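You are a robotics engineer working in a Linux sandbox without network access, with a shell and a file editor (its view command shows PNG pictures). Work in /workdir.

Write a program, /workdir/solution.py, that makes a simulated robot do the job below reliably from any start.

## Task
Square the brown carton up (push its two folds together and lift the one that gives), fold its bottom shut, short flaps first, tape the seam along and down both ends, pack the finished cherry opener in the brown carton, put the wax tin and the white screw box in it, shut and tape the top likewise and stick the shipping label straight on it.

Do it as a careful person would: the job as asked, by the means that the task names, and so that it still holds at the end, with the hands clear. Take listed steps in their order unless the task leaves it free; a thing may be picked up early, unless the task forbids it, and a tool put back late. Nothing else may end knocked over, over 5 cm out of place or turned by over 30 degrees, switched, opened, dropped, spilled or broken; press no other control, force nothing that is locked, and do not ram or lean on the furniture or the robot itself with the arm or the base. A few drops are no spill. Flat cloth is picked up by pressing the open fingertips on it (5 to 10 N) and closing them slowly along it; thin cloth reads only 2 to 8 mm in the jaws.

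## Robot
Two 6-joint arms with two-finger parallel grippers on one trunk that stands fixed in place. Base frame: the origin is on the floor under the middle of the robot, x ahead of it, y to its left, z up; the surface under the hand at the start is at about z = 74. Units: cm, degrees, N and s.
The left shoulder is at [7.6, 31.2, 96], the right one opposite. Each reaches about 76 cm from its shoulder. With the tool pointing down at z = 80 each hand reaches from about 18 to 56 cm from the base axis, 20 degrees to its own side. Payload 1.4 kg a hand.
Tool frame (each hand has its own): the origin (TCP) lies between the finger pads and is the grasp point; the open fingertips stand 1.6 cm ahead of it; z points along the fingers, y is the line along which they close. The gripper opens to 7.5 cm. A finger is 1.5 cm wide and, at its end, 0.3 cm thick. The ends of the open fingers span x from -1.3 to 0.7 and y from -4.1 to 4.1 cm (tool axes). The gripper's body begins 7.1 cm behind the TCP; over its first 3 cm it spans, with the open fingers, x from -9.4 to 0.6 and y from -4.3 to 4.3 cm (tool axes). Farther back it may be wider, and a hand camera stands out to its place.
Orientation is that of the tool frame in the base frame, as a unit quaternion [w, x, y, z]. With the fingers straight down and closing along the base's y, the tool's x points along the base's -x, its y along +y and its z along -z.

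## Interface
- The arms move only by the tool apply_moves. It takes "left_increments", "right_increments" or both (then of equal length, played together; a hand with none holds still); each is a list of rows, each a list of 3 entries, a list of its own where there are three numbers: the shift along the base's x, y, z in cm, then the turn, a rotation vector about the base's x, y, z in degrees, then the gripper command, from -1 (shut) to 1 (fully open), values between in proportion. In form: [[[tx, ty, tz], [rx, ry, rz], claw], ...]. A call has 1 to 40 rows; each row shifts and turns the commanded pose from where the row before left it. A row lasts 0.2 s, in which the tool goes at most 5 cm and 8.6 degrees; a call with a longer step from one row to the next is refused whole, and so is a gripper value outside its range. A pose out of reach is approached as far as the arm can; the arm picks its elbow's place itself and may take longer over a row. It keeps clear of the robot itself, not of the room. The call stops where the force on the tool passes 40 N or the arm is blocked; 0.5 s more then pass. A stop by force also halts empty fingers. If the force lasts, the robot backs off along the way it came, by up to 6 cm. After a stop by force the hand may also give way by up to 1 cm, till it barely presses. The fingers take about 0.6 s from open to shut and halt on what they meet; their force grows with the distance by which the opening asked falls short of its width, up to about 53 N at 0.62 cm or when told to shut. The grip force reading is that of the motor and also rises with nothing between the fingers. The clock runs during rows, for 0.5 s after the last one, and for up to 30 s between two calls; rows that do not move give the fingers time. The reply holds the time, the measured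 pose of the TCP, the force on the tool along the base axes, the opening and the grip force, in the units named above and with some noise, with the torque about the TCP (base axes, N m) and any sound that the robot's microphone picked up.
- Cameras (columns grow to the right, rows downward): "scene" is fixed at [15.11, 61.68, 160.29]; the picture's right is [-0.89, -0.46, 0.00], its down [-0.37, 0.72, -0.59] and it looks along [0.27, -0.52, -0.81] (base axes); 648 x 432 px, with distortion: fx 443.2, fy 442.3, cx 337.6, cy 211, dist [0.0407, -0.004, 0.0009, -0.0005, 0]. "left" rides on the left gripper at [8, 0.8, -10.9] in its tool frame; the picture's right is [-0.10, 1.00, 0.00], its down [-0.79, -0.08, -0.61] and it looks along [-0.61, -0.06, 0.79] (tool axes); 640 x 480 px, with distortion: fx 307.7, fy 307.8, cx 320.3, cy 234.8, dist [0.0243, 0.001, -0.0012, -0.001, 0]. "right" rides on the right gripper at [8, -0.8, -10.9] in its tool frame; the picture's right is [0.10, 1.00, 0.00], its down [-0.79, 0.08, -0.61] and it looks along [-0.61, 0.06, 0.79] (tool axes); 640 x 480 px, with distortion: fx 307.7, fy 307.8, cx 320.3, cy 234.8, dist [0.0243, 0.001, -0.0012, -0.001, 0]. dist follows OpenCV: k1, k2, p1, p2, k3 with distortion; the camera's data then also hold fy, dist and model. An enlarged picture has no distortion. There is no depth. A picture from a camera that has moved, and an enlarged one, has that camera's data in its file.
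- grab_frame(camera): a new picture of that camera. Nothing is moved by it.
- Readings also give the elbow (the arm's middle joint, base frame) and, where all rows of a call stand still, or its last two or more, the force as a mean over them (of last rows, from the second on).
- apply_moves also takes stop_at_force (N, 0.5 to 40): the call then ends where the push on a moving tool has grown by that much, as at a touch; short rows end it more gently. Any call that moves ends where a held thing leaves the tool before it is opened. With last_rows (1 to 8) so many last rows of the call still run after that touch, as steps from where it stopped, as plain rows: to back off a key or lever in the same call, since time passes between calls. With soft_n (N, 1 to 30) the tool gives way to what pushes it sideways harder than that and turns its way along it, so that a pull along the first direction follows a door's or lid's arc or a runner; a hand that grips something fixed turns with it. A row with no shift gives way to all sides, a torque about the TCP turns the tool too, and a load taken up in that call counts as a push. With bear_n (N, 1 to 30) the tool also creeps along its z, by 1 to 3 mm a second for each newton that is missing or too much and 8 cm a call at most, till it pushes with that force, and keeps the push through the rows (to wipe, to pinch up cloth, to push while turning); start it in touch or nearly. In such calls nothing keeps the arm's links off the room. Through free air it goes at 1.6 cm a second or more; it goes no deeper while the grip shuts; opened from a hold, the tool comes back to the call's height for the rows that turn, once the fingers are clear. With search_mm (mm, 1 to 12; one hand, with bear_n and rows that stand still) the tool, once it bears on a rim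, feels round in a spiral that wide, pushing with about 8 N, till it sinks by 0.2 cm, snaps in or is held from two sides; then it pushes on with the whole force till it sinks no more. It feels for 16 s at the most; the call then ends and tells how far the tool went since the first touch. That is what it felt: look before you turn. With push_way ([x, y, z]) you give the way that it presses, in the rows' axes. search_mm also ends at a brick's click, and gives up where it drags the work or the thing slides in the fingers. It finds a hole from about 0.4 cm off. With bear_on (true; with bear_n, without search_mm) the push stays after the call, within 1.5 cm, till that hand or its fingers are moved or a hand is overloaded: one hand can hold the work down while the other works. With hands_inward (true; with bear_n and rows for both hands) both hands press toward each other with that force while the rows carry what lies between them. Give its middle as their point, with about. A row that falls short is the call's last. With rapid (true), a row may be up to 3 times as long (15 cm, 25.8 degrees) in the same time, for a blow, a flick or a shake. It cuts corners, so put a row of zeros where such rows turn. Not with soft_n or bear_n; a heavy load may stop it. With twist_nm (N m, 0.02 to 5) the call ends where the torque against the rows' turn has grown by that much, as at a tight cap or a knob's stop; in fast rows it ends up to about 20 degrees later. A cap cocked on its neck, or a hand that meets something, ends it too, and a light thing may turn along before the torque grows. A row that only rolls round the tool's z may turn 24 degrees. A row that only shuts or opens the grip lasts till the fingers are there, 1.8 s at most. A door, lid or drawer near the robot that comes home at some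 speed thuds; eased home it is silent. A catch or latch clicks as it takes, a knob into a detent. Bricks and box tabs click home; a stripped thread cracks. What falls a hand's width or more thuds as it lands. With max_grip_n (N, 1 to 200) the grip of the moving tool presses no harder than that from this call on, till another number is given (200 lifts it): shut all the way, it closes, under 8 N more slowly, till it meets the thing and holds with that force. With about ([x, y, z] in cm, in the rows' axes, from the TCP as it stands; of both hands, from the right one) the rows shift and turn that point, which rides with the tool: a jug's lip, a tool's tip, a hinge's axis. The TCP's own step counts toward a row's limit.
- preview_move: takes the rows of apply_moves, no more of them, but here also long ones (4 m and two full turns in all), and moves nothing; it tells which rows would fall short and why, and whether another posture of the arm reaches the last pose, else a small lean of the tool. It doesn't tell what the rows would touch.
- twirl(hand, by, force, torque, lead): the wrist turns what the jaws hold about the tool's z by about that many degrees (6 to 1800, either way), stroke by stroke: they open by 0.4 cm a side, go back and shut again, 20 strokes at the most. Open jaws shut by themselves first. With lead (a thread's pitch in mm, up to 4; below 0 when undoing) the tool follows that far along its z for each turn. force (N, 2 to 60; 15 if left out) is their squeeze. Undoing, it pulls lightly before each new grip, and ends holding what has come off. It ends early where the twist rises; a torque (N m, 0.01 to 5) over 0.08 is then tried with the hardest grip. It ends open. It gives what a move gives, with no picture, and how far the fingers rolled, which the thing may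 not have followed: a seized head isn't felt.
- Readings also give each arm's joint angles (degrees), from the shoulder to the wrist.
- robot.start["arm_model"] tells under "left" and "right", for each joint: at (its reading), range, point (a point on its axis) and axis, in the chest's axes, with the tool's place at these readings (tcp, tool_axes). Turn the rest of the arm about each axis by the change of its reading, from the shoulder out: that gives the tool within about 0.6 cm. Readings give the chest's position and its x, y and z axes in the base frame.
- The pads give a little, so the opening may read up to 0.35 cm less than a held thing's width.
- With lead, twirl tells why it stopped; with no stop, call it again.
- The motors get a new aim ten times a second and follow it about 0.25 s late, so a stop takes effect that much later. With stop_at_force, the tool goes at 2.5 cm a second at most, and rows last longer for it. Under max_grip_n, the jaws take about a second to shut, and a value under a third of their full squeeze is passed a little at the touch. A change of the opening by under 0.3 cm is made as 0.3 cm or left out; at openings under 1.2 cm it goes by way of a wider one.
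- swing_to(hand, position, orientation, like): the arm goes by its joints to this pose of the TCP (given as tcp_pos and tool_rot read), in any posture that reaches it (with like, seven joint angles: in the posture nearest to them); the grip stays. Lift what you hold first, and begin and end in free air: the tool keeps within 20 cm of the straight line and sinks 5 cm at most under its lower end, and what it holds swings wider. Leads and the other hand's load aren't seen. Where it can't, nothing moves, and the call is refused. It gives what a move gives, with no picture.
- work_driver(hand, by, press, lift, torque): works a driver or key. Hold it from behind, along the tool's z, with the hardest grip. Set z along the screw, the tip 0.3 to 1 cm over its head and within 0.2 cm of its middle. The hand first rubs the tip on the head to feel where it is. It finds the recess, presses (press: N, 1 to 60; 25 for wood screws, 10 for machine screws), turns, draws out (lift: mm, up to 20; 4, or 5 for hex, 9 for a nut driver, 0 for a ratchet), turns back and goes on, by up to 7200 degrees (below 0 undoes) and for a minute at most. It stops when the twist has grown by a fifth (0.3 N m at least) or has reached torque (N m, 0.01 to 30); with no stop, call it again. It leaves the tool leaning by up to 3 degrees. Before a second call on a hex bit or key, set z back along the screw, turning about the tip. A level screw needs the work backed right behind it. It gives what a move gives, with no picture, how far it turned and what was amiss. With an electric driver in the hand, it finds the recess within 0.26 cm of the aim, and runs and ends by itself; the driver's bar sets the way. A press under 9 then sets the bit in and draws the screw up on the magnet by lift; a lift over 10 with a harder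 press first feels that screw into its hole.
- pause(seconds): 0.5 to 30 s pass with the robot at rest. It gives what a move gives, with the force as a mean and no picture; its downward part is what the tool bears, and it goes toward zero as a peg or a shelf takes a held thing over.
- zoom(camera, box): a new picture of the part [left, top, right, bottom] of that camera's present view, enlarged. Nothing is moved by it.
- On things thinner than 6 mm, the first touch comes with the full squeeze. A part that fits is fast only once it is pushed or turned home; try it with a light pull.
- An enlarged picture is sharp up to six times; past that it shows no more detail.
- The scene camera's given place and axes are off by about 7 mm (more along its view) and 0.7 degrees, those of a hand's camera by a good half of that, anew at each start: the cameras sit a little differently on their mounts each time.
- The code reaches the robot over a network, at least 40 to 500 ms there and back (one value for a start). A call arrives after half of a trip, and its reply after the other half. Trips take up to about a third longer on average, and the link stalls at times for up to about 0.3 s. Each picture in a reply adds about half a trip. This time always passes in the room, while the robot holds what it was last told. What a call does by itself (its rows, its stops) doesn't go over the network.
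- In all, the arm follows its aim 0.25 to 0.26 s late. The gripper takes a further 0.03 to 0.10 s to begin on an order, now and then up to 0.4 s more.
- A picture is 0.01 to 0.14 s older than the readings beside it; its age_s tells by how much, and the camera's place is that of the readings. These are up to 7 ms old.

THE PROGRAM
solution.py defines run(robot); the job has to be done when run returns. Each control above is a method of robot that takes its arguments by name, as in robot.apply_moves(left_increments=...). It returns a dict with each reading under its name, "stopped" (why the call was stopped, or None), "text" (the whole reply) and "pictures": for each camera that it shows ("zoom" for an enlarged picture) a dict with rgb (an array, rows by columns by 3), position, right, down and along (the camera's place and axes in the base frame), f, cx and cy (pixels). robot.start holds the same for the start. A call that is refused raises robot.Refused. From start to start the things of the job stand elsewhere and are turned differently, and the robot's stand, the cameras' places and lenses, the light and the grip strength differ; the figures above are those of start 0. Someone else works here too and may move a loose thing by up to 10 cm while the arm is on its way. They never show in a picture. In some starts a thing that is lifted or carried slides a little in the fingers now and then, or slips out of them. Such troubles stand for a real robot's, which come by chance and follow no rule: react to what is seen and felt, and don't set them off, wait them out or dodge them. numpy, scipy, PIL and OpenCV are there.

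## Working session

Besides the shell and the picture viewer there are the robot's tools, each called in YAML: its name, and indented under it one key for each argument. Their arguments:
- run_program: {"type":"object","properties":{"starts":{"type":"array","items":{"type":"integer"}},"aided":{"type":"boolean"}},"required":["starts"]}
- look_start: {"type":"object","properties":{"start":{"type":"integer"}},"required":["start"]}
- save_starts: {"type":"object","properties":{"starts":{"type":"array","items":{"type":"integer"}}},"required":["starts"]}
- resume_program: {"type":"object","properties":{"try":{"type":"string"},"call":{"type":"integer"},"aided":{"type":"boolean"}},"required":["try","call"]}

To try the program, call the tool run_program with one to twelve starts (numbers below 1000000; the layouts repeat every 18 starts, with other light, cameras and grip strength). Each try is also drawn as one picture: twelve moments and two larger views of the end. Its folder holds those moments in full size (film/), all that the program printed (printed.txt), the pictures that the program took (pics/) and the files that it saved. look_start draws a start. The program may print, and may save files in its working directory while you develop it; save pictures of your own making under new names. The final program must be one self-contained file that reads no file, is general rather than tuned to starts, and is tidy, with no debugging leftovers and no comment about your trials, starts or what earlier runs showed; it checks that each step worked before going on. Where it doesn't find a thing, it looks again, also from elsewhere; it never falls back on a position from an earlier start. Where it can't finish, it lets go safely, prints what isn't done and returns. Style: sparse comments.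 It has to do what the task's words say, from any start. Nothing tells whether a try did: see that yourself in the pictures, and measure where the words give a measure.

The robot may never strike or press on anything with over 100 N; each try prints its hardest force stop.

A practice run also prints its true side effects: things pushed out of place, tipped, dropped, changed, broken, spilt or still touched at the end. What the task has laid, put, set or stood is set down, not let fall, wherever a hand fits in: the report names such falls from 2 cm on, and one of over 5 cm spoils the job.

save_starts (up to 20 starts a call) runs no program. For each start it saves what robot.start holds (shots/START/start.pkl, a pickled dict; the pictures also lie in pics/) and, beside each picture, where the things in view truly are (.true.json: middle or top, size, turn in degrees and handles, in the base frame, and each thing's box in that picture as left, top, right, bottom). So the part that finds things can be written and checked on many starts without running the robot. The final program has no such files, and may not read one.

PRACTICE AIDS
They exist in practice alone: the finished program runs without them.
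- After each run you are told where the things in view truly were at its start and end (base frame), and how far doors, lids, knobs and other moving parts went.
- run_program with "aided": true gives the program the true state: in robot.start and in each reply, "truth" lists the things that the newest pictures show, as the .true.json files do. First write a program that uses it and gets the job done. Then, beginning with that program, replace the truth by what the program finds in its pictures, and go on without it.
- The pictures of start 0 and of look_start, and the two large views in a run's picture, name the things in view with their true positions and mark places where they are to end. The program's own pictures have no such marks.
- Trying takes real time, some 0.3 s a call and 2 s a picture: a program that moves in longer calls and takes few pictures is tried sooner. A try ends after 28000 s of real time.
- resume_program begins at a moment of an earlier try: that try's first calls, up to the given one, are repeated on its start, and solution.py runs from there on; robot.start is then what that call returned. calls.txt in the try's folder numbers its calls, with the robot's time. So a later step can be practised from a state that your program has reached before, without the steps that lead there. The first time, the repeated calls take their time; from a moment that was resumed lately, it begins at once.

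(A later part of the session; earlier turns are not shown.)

View /workdir/dev/m.png

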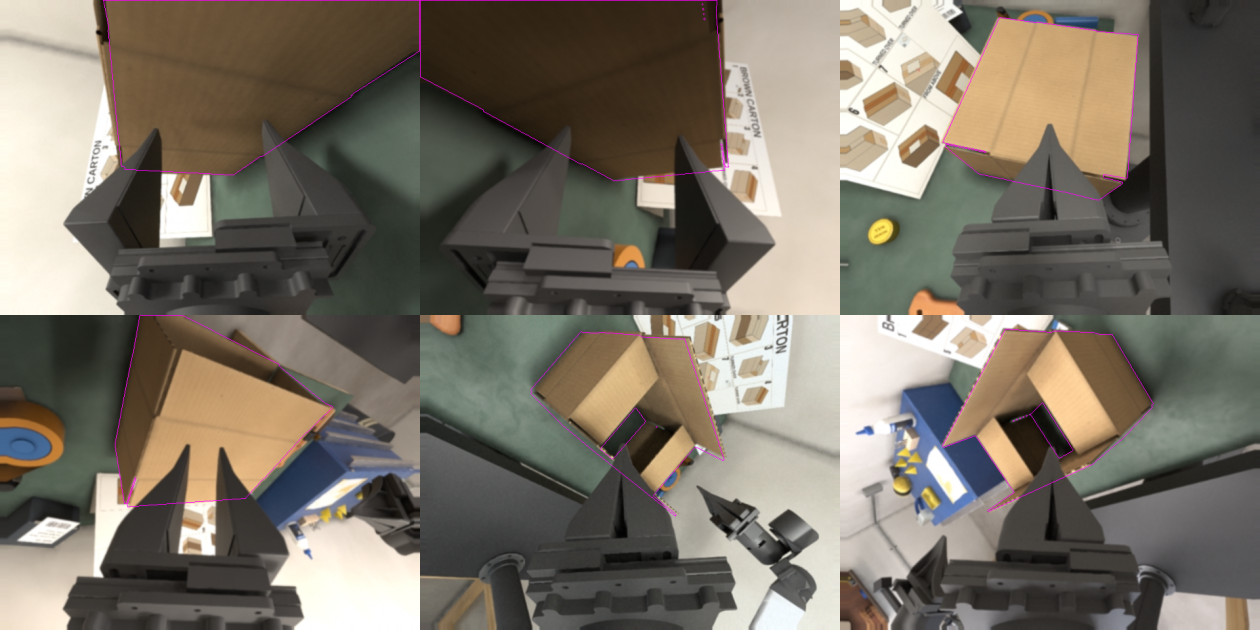

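```bash
cd /workdir && wc -l src/*.py && cat src/10_geo.py src/20_arms.py
```

```text
  137 src/10_geo.py
  361 src/20_arms.py
  177 src/30_vision.py
   93 src/40_things.py
  167 src/50_eyes.py
  316 src/60_carton.py
  122 src/70_hands.py
  143 src/75_tape.py
  113 src/80_pack.py
   83 src/85_label.py
   73 src/90_job.py
 1785 total
"""Squares, packs, tapes and labels a carton. Units: cm, degrees, N. Poses are 4x4 matrices or stacks of them."""
import re
from collections import namedtuple
from contextlib import suppress

import cv2
import numpy as np
from numpy.linalg import inv, norm
from scipy.spatial.transform import Rotation


class Trouble(Exception):
    """A step went wrong."""


class Slipped(Trouble):
    """A held thing left the fingers."""


# ---------------------------------------------------------------- geometry

EX, EY, EZ = np.eye(3)
HERE = np.eye(4)


def vec(*parts):
    return np.stack(np.broadcast_arrays(*parts), -1).astype(float)


def unit(v):
    return v / (norm(v, axis=-1, keepdims=True) + 1e-12)


def ramp(x, low, high):
    return np.clip((x - low) / (high - low), 0, 1)


def sincos(angle):
    return np.sin(np.radians(angle)), np.cos(np.radians(angle))


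def grid(*ranges):
    return [a.ravel().astype(float) for a in np.meshgrid(*ranges, indexing="ij")]


def at(x=0, y=0, z=0):
    p = vec(x, y, z)
    T = np.zeros(p.shape[:-1] + (4, 4)) + HERE
    T[..., :3, 3] = p
    return T


def turn_in_plane(i, j, angle):
    s, c = sincos(angle)
    T = np.zeros(np.shape(angle) + (4, 4)) + HERE
    T[..., i, i], T[..., j, j], T[..., j, i], T[..., i, j] = c, c, s, -s
    return T


def rx(angle):
    return turn_in_plane(1, 2, angle)


def ry(angle):
    return turn_in_plane(2, 0, angle)


def rz(angle):
    return turn_in_plane(0, 1, angle)


def turn(rotvec):
    T = np.zeros(np.shape(rotvec)[:-1] + (4, 4)) + HERE
    T[..., :3, :3] = Rotation.from_rotvec(np.radians(rotvec)).as_matrix()
    return T


def rotvec(T):
    return np.degrees(Rotation.from_matrix(T[..., :3, :3]).as_rotvec())


def pos(T):
    return T[..., :3, 3]


def yaw(T):
    return np.degrees(np.arctan2(-T[..., 0, 1], T[..., 1, 1]))


def along(T, vectors):
    return vectors @ np.swapaxes(T[..., :3, :3], -1, -2)


def apply(T, points):
    return along(T, points) + (pos(T) if np.ndim(points) == 1 else pos(T)[..., None, :])


def between(A, B, shares):
    T = turn(np.outer(shares, rotvec(B @ inv(A)))) @ A
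    T[:, :3, 3] = pos(A) + np.outer(shares, pos(B) - pos(A))
    return T


Solid = namedtuple("Solid", "frame corners edges")


def prism(outline, low, high, frame=HERE):
    n = len(outline)
    rims = [(k + i, k + (i + 1) % n) for k in (0, n) for i in range(n)]
    corners = np.array([[*p, z] for z in (low, high) for p in outline], float)
    return Solid(frame, corners, np.array(rims + [(i, i + n) for i in range(n)]))


def block(xs, ys, zs, frame=HERE):
    return prism([(xs[0], ys[0]), (xs[1], ys[0]), (xs[1], ys[1]), (xs[0], ys[1])], *zs, frame)


def drum(x, y, radius, low, high, sides=20):
    return prism(vec(*sincos(np.arange(sides) * 360 / sides)) * radius + (x, y), low, high)


def placed(T, solids):
    return [Solid(T @ s.frame, s.corners, s.edges) for s in solids]


def corners(solids):
    return np.vstack([apply(s.frame, s.corners) for s in solids])


def distance(points, solid):
    """Signed distance to the solid's bounding box."""
    low, high = solid.corners.min(0), solid.corners.max(0)
    d = np.abs((points - pos(solid.frame)) @ solid.frame[:3, :3] - (low + high) / 2) - (high - low) / 2
    deepest = np.maximum(np.maximum(d[..., 0], d[..., 1]), d[..., 2])
    return np.sqrt(np.maximum(d, 0) ** 2 @ np.ones(3)) + np.minimum(deepest, 0)


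# ---------------------------------------------------------------- arms

JOINT_LOW = vec(-148, -88, 18, -88, -88, -118)
JOINT_HIGH = vec(148, 118, 175, 88, 88, 118)
JOINT_AXES = (2, 1, 1, 1, 2, 0)
JOINT_GIVE = np.degrees(1 / vec(80, 80, 80, 10, 10, 10))  # degrees per N m
UNREAD_GIVE = vec(0.1, 0.1, 0.1, 0.1, 0.1, 0.1)  # flex behind the motors, as a share of their own
MOST_SAG = 4.6  # a hand that ends a call farther from its command counts as blocked, unless it pushes hard
OPEN = 7.5
DOWN = ry(180)
TIP = vec(-0.3, 0, 1.6)
BY_TIP = at(*-TIP)

# Balls (x, y, z, radius) that cover the links, by the link's number.
LINK_BALLS = {
    1: np.array([(0, 0, 0, 5), (0, 0, 7, 4.5), (0, 0, 13, 4.5), (0, 0, 20, 4.5), (0, 0, 26.4, 5)]),
    2: np.array([(4, 0, 5, 4.5), (10, 0, 6, 4), (15, 0, 6, 4), (20, 0, 6, 4)]),
    3: np.array([(0, 0, 0, 4.8), (4, 0, 3, 4.3), (7.4, 0, 6, 4.5)]),
    6: np.array([(-4.4, 0, -16.6, 4.5), (-4.4, 0, -12, 3.6), (-2, 2.3, -8.3, 2.8), (-2, -2.3, -8.3, 2.8),
                 (-6.8, 2.3, -8.3, 2.8), (-6.8, -2.3, -8.3, 2.8), (8.3, 0, -12, 2.2), (4, 0, -12.5, 1)]),
}
FINGER_BALLS = np.array([(0.3, 0.1, 1.2, 0.4), (-0.9, 0.1, 1.2, 0.4), (0, 0.2, -0.6, 0.7), (-1.6, 0.2, -0.8, 0.7),
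                         (-0.5, 0.7, -2.6, 1.2), (-2.8, 0.7, -3, 1.2), (-1, 1.2, -5, 1.7), (-4.8, 1.2, -5.4, 1.7),
                         (-8, 1.4, -6.8, 1.7)])
UPPER_ARM, FOREARM_END, CAMERA_BALL, BARE_ARM = 5, 12, 18, 38

Load = namedtuple("Load", "name pose weight centre balls")


def links(side, q):
    """The frames of the six links and of the tool."""
    q = np.moveaxis(q, -1, 0)
    frames = [at(6, 30 * side, 96) @ rz(q[0])]
    for step in (at(2) @ ry(q[1]), at(z=26.4) @ ry(q[2] - 90), at(24.5, 0, 6) @ ry(q[3]),
                 at(7.4) @ rz(q[4]), rx(q[5]), ry(90) @ at(4.4, 0, 16.63)):
        frames.append(frames[-1] @ step)
    return frames


def joints(side, T):
    """Joint angles for a tool pose, and how much farther the arm could stretch."""
    wrist = apply(T, vec(-4.4, 0, -16.63)) - vec(6, 30 * side, 96)
    swing = np.arctan2(wrist[..., 1], wrist[..., 0])
    M = rz(-np.degrees(swing)) @ T @ ry(-90)
    pitch = np.arctan2(-M[..., 2, 0], M[..., 0, 0])
    out = norm(wrist[..., :2], axis=-1) - 2 - 7.4 * np.cos(pitch)
    up = wrist[..., 2] + 7.4 * np.sin(pitch)
    a, b, d = 26.4, np.hypot(24.5, 6), np.hypot(out, up)
    shoulder = np.arctan2(out, up) - np.arccos(np.clip((a * a + d * d - b * b) / (2 * a * d), -1, 1))
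    elbow = np.pi - np.arccos(np.clip((a * a + b * b - d * d) / (2 * a * b), -1, 1)) + np.arctan2(6, 24.5)
    return np.degrees(vec(swing, shoulder, elbow, pitch - shoulder - elbow + np.pi / 2,
                          np.arcsin(np.clip(M[..., 1, 0], -1, 1)), np.arctan2(-M[..., 1, 2], M[..., 1, 1]))), a + b - d


class Arm:
    """One arm. Poses and angles are the true ones: the readings corrected by the calibration."""

    def __init__(self, name, reply):
        self.name, self.side = name, 1 if name == "left" else -1
        self.offset, self.base = np.zeros(6), HERE
        self.trim, self.width, self.load, self.idle = np.zeros(6), OPEN, None, False
        self.sent = None
        self.read(reply)
        self.relax()

    def read(self, reply):
        w, *xyz = reply[self.name + "_tool_rot"]
        self.read_pose = at(*reply[self.name + "_tcp_pos"])
        self.read_pose[:3, :3] = Rotation.from_quat([*xyz, w]).as_matrix()
        self.opening = reply[self.name + "_opening"]
        if self.sent is None:
            self.sent = self.read_pose
        motors = joints(self.side, self.read_pose)[0]
        self.lag = joints(self.side, self.sent)[0] - motors
        self.raw = motors - UNREAD_GIVE * self.lag

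    def relax(self):
        self.goal, self.push, self.point = self.pose, np.zeros(3), TIP

    @property
    def q(self):
        return self.raw + self.offset

    @property
    def pose(self):
        return self.tool(self.q)

    def tool(self, q):
        return self.base @ links(self.side, q)[-1]

    def solve(self, T, push=0 * EZ, point=TIP):
        """Joint angles for a pose and their margin to the limits, below 0 if it is out of reach."""
        q, spare = joints(self.side, inv(self.base) @ T)
        motors = np.array([q - self.offset, self.motors(q, push, point)])
        return q, np.minimum(np.minimum(motors - JOINT_LOW, JOINT_HIGH - motors).min((0, -1)), 6 * spare)

    def levers(self, q, point):
        """Joint torques per newton at a point of the tool."""
        frames = links(self.side, q)
        p = apply(frames[-1], point)
        return np.stack([np.cross(F[..., :3, k], p - pos(F)) / 100 for F, k in zip(frames, JOINT_AXES)], -2)

    def carrying(self, q):
        if not self.load:
            return 0
        return self.levers(q, apply(self.load.pose, self.load.centre))[..., 2] * self.load.weight

    def motors(self, q, push, point):
        """The angles to ask for, so that the soft joints stand at q while the hand pushes."""
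        torque = (self.levers(q, point) * push[..., None, :]).sum(-1) if push.any() else 0
        return q - self.offset + (torque + self.carrying(q)) * JOINT_GIVE * (1 + UNREAD_GIVE)

    def sag(self, q):
        return norm(pos(self.tool(q + self.carrying(q) * JOINT_GIVE) - self.tool(q)), axis=-1) if self.load else 0

    def command(self, q, push):
        return links(self.side, np.clip(self.motors(q, push, self.point) + self.trim, JOINT_LOW + 0.5, JOINT_HIGH - 0.5))[-1]

    def eased(self, q):
        """The command to end a call on, with a light push let off as far as MOST_SAG needs."""
        commands = self.command(q + np.zeros((11, 1)), np.outer(np.linspace(1, 0, 11), self.push))
        far = norm(pos(commands - links(self.side, q - self.offset)[-1]), axis=1) > MOST_SAG
        return commands[far[:-1].sum() * (norm(self.push) < 12)]

    def felt(self):
        """The push that the joints' lag shows."""
        weight = 1 / vec(0.5, 0.8, 0.8, 0.08, 0.08, 0.08)
        torque = self.lag / JOINT_GIVE - self.carrying(self.q)
        return np.linalg.lstsq(self.levers(self.q, self.point) * weight[:, None], torque * weight, rcond=None)[0]

    def balls(self, q, width=None):
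        width = self.width if width is None else width
        frames = links(self.side, q)
        parts = list(LINK_BALLS.items())
        parts += [(6, (FINGER_BALLS + (0, width / 2, 0, 0)) * (1, s, 1, 1)) for s in (1, -1)]
        if self.load:
            parts.append((6, np.c_[apply(self.load.pose, self.load.balls[:, :3]), self.load.balls[:, 3]]))
        centres = np.concatenate([apply(frames[k], b[:, :3]) for k, b in parts], -2) + pos(self.base)
        return centres, np.concatenate([b[:, 3] for _, b in parts])

    def way(self, poses, push=(0, 0, 0), point=None):
        """A straight way through poses, pushing at a point of the tool."""
        poses = np.reshape(poses, (-1, 4, 4))
        push = np.reshape(push, (-1, 3))
        count = max(len(poses), len(push))
        return self, poses * np.ones((count, 1, 1)), push * np.ones((count, 1)), self.point if point is None else point


def ball_gap(a, radii_a, b, radii_b):
    squares = (a ** 2).sum(-1)[..., None] + (b ** 2).sum(-1)[..., None, :] - 2 * a @ np.swapaxes(b, -1, -2)
    return (np.sqrt(np.abs(squares)) - radii_a[:, None] - radii_b).min((-1, -2))


def merit_of(rating):
    return np.minimum(rating, 4 * rating - 1)


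PLATFORM = block((-12, 16), (-40.5, 40.5), (81, 89))
MAST_RADIUS = 4


class Motion:
    """Moves the arms round whatever self.room holds."""

    def __init__(self, robot):
        self.robot = robot
        self.arms = self.left, self.right = Arm("left", robot.start), Arm("right", robot.start)
        self.room = {}
        self.heard = ""
        self.random = np.random.RandomState(0)

    def other(self, arm):
        return self.right if arm is self.left else self.left

    def take(self, reply):
        """Read a reply; raise if the call ended early."""
        short = re.findall(r"(left|right) hand out of reach", reply["text"])
        self.heard += " " + str(reply.get("heard", ""))
        for arm in self.arms:
            if reply["stopped"] or arm.name in short:
                arm.sent = None
            arm.read(reply)
        if reply["stopped"] or short:
            for arm in self.arms:
                arm.relax()
            why = reply["stopped"] or "a pose was out of reach"
            raise (Slipped if "left the tool" in why else Trouble)(why)

    def pause(self, seconds):
        self.take(self.robot.pause(seconds=seconds))

    def anchor(self, arm):
        """Set the commanded pose anew, since a stop leaves it only roughly known."""
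        aim = arm.command(arm.q, 0 * EZ)
        with suppress(self.robot.Refused):
            reply = self.robot.swing_to(hand=arm.name, position=pos(aim).tolist(),
                                        orientation=np.roll(Rotation.from_matrix(aim[:3, :3]).as_quat(), 1).tolist())
            arm.sent = aim
            self.take(reply)

    def send(self, commands, lead=4.9, batch=40, **options):
        """Play each arm's commanded poses together, in rows no longer than the robot takes."""
        paths = {arm: np.concatenate([[arm.sent], poses]) for arm, poses in commands.items()}
        parts = np.max([np.maximum(norm(np.diff(pos(P), axis=0), axis=1) / 4.9, norm(rotvec(P[1:] @ inv(P[:-1])), axis=1) / 8.5)
                        for P in paths.values()], 0)
        parts = np.r_[parts[0] * max(4.9 / lead, 1), parts[1:]].astype(int) + 1
        paths = {arm: np.concatenate([P[:1]] + [between(A, B, np.arange(1, n + 1) / n) for A, B, n in zip(P, P[1:], parts)])
                 for arm, P in paths.items()}
        for first in range(0, parts.sum(), batch):
            rows = {}
            for arm, P in paths.items():
                P = P[first:first + batch + 1]
                steps = zip(np.diff(pos(P), axis=0).tolist(), rotvec(P[1:] @ inv(P[:-1])).tolist())
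                rows[arm.name + "_increments"] = [[*step, float(2 * arm.width / OPEN - 1)] for step in steps]
            reply = self.robot.apply_moves(**rows, **options)
            played = max(map(int, re.findall(r"hand out of reach.*?row (\d+)", reply["text"])), default=batch)
            for arm, P in paths.items():
                arm.sent = P[first:first + played + 1][-1]
            self.take(reply)

    def move(self, *ways, step=2.0, spin=6.0, **options):
        """Follow straight ways with one hand, or with both in step."""
        count = max(len(w[1]) for w in ways)
        stations = np.arange(count + 1)
        paths = [(arm, np.concatenate([[arm.goal], P])[np.minimum(stations, len(P))],
                  np.vstack([arm.push, F])[np.minimum(stations, len(P))], point) for arm, P, F, point in ways]
        parts = np.max([np.max([norm(np.diff(apply(P, point), axis=0), axis=1) / step, norm(np.diff(F, axis=0), axis=1) / (3 * step),
                                norm(rotvec(P[1:] @ inv(P[:-1])), axis=1) / spin], 0) for _, P, F, point in paths], 0).astype(int) + 1
        shares = [np.arange(1, n + 1) / n for n in parts]
        commands = {}
        for arm, P, F, point in paths:
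            q, margin = arm.solve(np.concatenate([between(A, B, s) for A, B, s in zip(P, P[1:], shares)]))
            if margin.min() < -6:
                raise Trouble(f"the {arm.name} hand cannot reach its way")
            arm.point = point
            commands[arm] = arm.command(q, np.vstack([a + np.outer(s, b - a) for a, b, s in zip(F, F[1:], shares)]))
        for arm, P, F, _ in paths:
            arm.goal, arm.push = P[-1], F[-1]
        if any(arm.push.any() for arm in commands):
            commands = {arm: np.array([*P, P[-1], arm.eased(arm.solve(arm.goal)[0])]) for arm, P in commands.items()}
        self.send(commands, 1.5 * step, **options)

    def shift(self, arm, by, **options):
        self.move(arm.way(at(*by) @ arm.goal), **options)

    def settle(self, *arms, within=0.25):
        """Trim away what friction leaves between the hands and their goals."""
        for _ in range(3):
            late = [arm for arm in arms if norm(apply(arm.pose, arm.point) - apply(arm.goal, arm.point)) > within]
            if not late:
                return
            for arm in late:
                if norm(arm.felt() - arm.push) > 11:
                    raise Trouble(f"the {arm.name} hand meets something")
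                arm.trim = arm.trim + 0.7 * np.clip(arm.solve(arm.goal)[0] - arm.q, -1.5, 1.5)
            self.move(*[arm.way(arm.goal, arm.push) for arm in late])

    def grip(self, arm, width, force=None):
        arm.width = width
        self.move(arm.way(arm.goal, arm.push), **({"max_grip_n": force} if force else {}))

    def clearance(self, arm, q, skip=(), width=None, touch=()):
        """The least gap between the arm at q and all else; its fingertips and load may touch the things named."""
        centres, radii = arm.balls(q, arm.opening if width is None and arm.load else width)
        gaps = [(norm(centres[..., :2], axis=-1) - radii - MAST_RADIUS).min(-1),
                (distance(centres, PLATFORM) - radii)[..., UPPER_ARM:].min(-1), distance(centres[..., CAMERA_BALL, :], PLATFORM) - 3.8,
                ball_gap(centres[..., FOREARM_END:, :], radii[FOREARM_END:], centres[..., :UPPER_ARM, :], radii[:UPPER_ARM])]
        other = self.other(arm)
        if "arms" not in skip:
            gaps.append(ball_gap(centres, radii, *other.balls(other.q, other.opening)))
        spared = np.where((radii < 1) | (np.arange(len(radii)) >= BARE_ARM), -99, radii)
        gaps += [(distance(centres, solid) - (spared if name in touch else radii)).min(-1)
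                 for name, solids in self.room.items() if name not in skip for solid in solids]
        return np.min(gaps, 0)

    def rate(self, arm, poses, room=2.5, push=0 * EZ, point=TIP, **how):
        """How comfortably the arm stands at each pose: 1 at best, below 0 where it cannot."""
        q, margin = arm.solve(poses, push, point)
        rating = np.asarray(np.minimum(margin / 12, np.minimum(MOST_SAG - arm.sag(q), 1)))
        near = rating > -0.5
        rating[near] = np.minimum(rating[near], self.clearance(arm, q[near], **how) / room)
        return rating

    def best(self, arm, ways, cost=0, **how):
        """The best of several ways, each a stack of poses: its rating and its number."""
        rating = self.rate(arm, ways, **how).reshape(len(ways), -1).min(1)
        k = np.argmax(merit_of(rating) - cost)
        return rating[k], k

    def choose(self, arm, ways, cost=0, **how):
        rating, k = self.best(arm, ways, cost, **how)
        if rating < -0.2:
            raise Trouble(f"the {arm.name} hand has no room to work")
        return k

    def route(self, arm, goal, skip=(), room=2.7):
        """Joint angles to pass on the way to a goal, found by growing a tree from each end."""
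        width = arm.opening if arm.load else max(arm.width, arm.opening)
        ends = np.array([arm.solve(arm.goal)[0], goal])
        tight = self.clearance(arm, ends, skip, width) - 0.3
        pace = vec(1, 1, 1, 0.7, 0.6, 0.5)

        def free(a, b):
            """For stacks of joint-space lines, the share of each that is free."""
            count = int(norm((b - a) * pace, axis=-1).max() / 3.5) + 2
            q = a[:, None] + (b - a)[:, None] * np.linspace(0, 1, count + 1)[1:, None]
            need = np.minimum((tight + 0.06 * norm((q[..., None, :] - ends) * pace, axis=-1)).min(-1), room)
            return np.cumprod(self.clearance(arm, q, skip, width) >= need, 1).mean(1)

        if free(ends[:1], ends[1:])[0] == 1:
            return ends
        trees = [[[ends[0]]], [[ends[1]]]]
        for attempt in range(30):
            grown, facing = trees[attempt % 2], trees[1 - attempt % 2]
            aims = ends[0] + np.outer(self.random.rand(30), ends[1] - ends[0])
            aims[:8] = grown[0][0]
            aims[:16] = arm.solve(at(*(7 * self.random.randn(16, 3) + 8 * EZ).T) @ arm.tool(aims[:16]))[0]
            aims[16:] += self.random.randn(14, 6) * (14 + attempt) / pace
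            aims, room = np.clip(aims, JOINT_LOW + vec(8, 8, 25, 8, 8, 8), JOINT_HIGH - 8), 0.95 * room

            def nearest(tree, targets):
                tips = np.array([path[-1] for path in tree])
                k = norm((tips - targets[:, None]) * pace, axis=2).argmin(1)
                return [tree[i] for i in k], tips[k]

            stems, tips = nearest(grown, aims)
            shares = free(tips, aims)
            tips = tips + (aims - tips) * shares[:, None]
            new = [stem + [tip] for stem, tip in zip(stems, tips)]
            grown += [path for path, share in zip(new, shares) if share > 0]
            rests, meets = nearest(facing, tips)
            paths = [np.array(a + b[::-1]) for a, b, share in zip(new, rests, free(tips, meets)) if share == 1]
            if paths:
                path = min(paths, key=lambda p: norm(np.diff(p, axis=0) * pace, axis=1).sum())
                return path[::-1] if attempt % 2 else path
        raise Trouble(f"the {arm.name} arm finds no free way")

    def travel(self, arm, pose, width=None, skip=()):
        """Go to a pose through free air."""
        goal, margin = arm.solve(pose)
        if margin < -3:
            raise Trouble(f"the {arm.name} hand cannot reach its goal")
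        other = self.other(arm)
        if ball_gap(*arm.balls(goal, width), *other.balls(other.q)) < 3 and other.idle:
            self.rest(other)
        arm.width, arm.idle = arm.width if width is None else width, False
        path = self.route(arm, goal, skip)
        q = np.vstack([np.linspace(a, b, 60) for a, b in zip(path, path[1:])])
        P = arm.tool(q)
        rows = np.maximum(norm(np.diff(pos(P), axis=0), axis=1) / 4.5, norm(rotvec(P[1:] @ inv(P[:-1])), axis=1) / 7.8)
        rows = np.r_[0, np.cumsum(np.maximum(rows, np.abs(np.diff(q, axis=0)).max(1) / 9))]
        marks = np.r_[np.linspace(0, max(rows[-1] - 0.4, 0), int(rows[-1]) + 2)[1:], rows[-1]]
        q = vec(*[np.interp(marks, rows, angles) for angles in q.T])
        arm.goal, arm.push, arm.point, arm.trim = pose, np.zeros(3), TIP, np.zeros(6)
        self.send({arm: arm.command(q, np.zeros(3))})

    def rest(self, arm):
        """Draw the arm up and aside."""
        self.travel(arm, arm.tool(vec(5 + 5 * arm.side, -25, 95, 55, 0, 0)))
```

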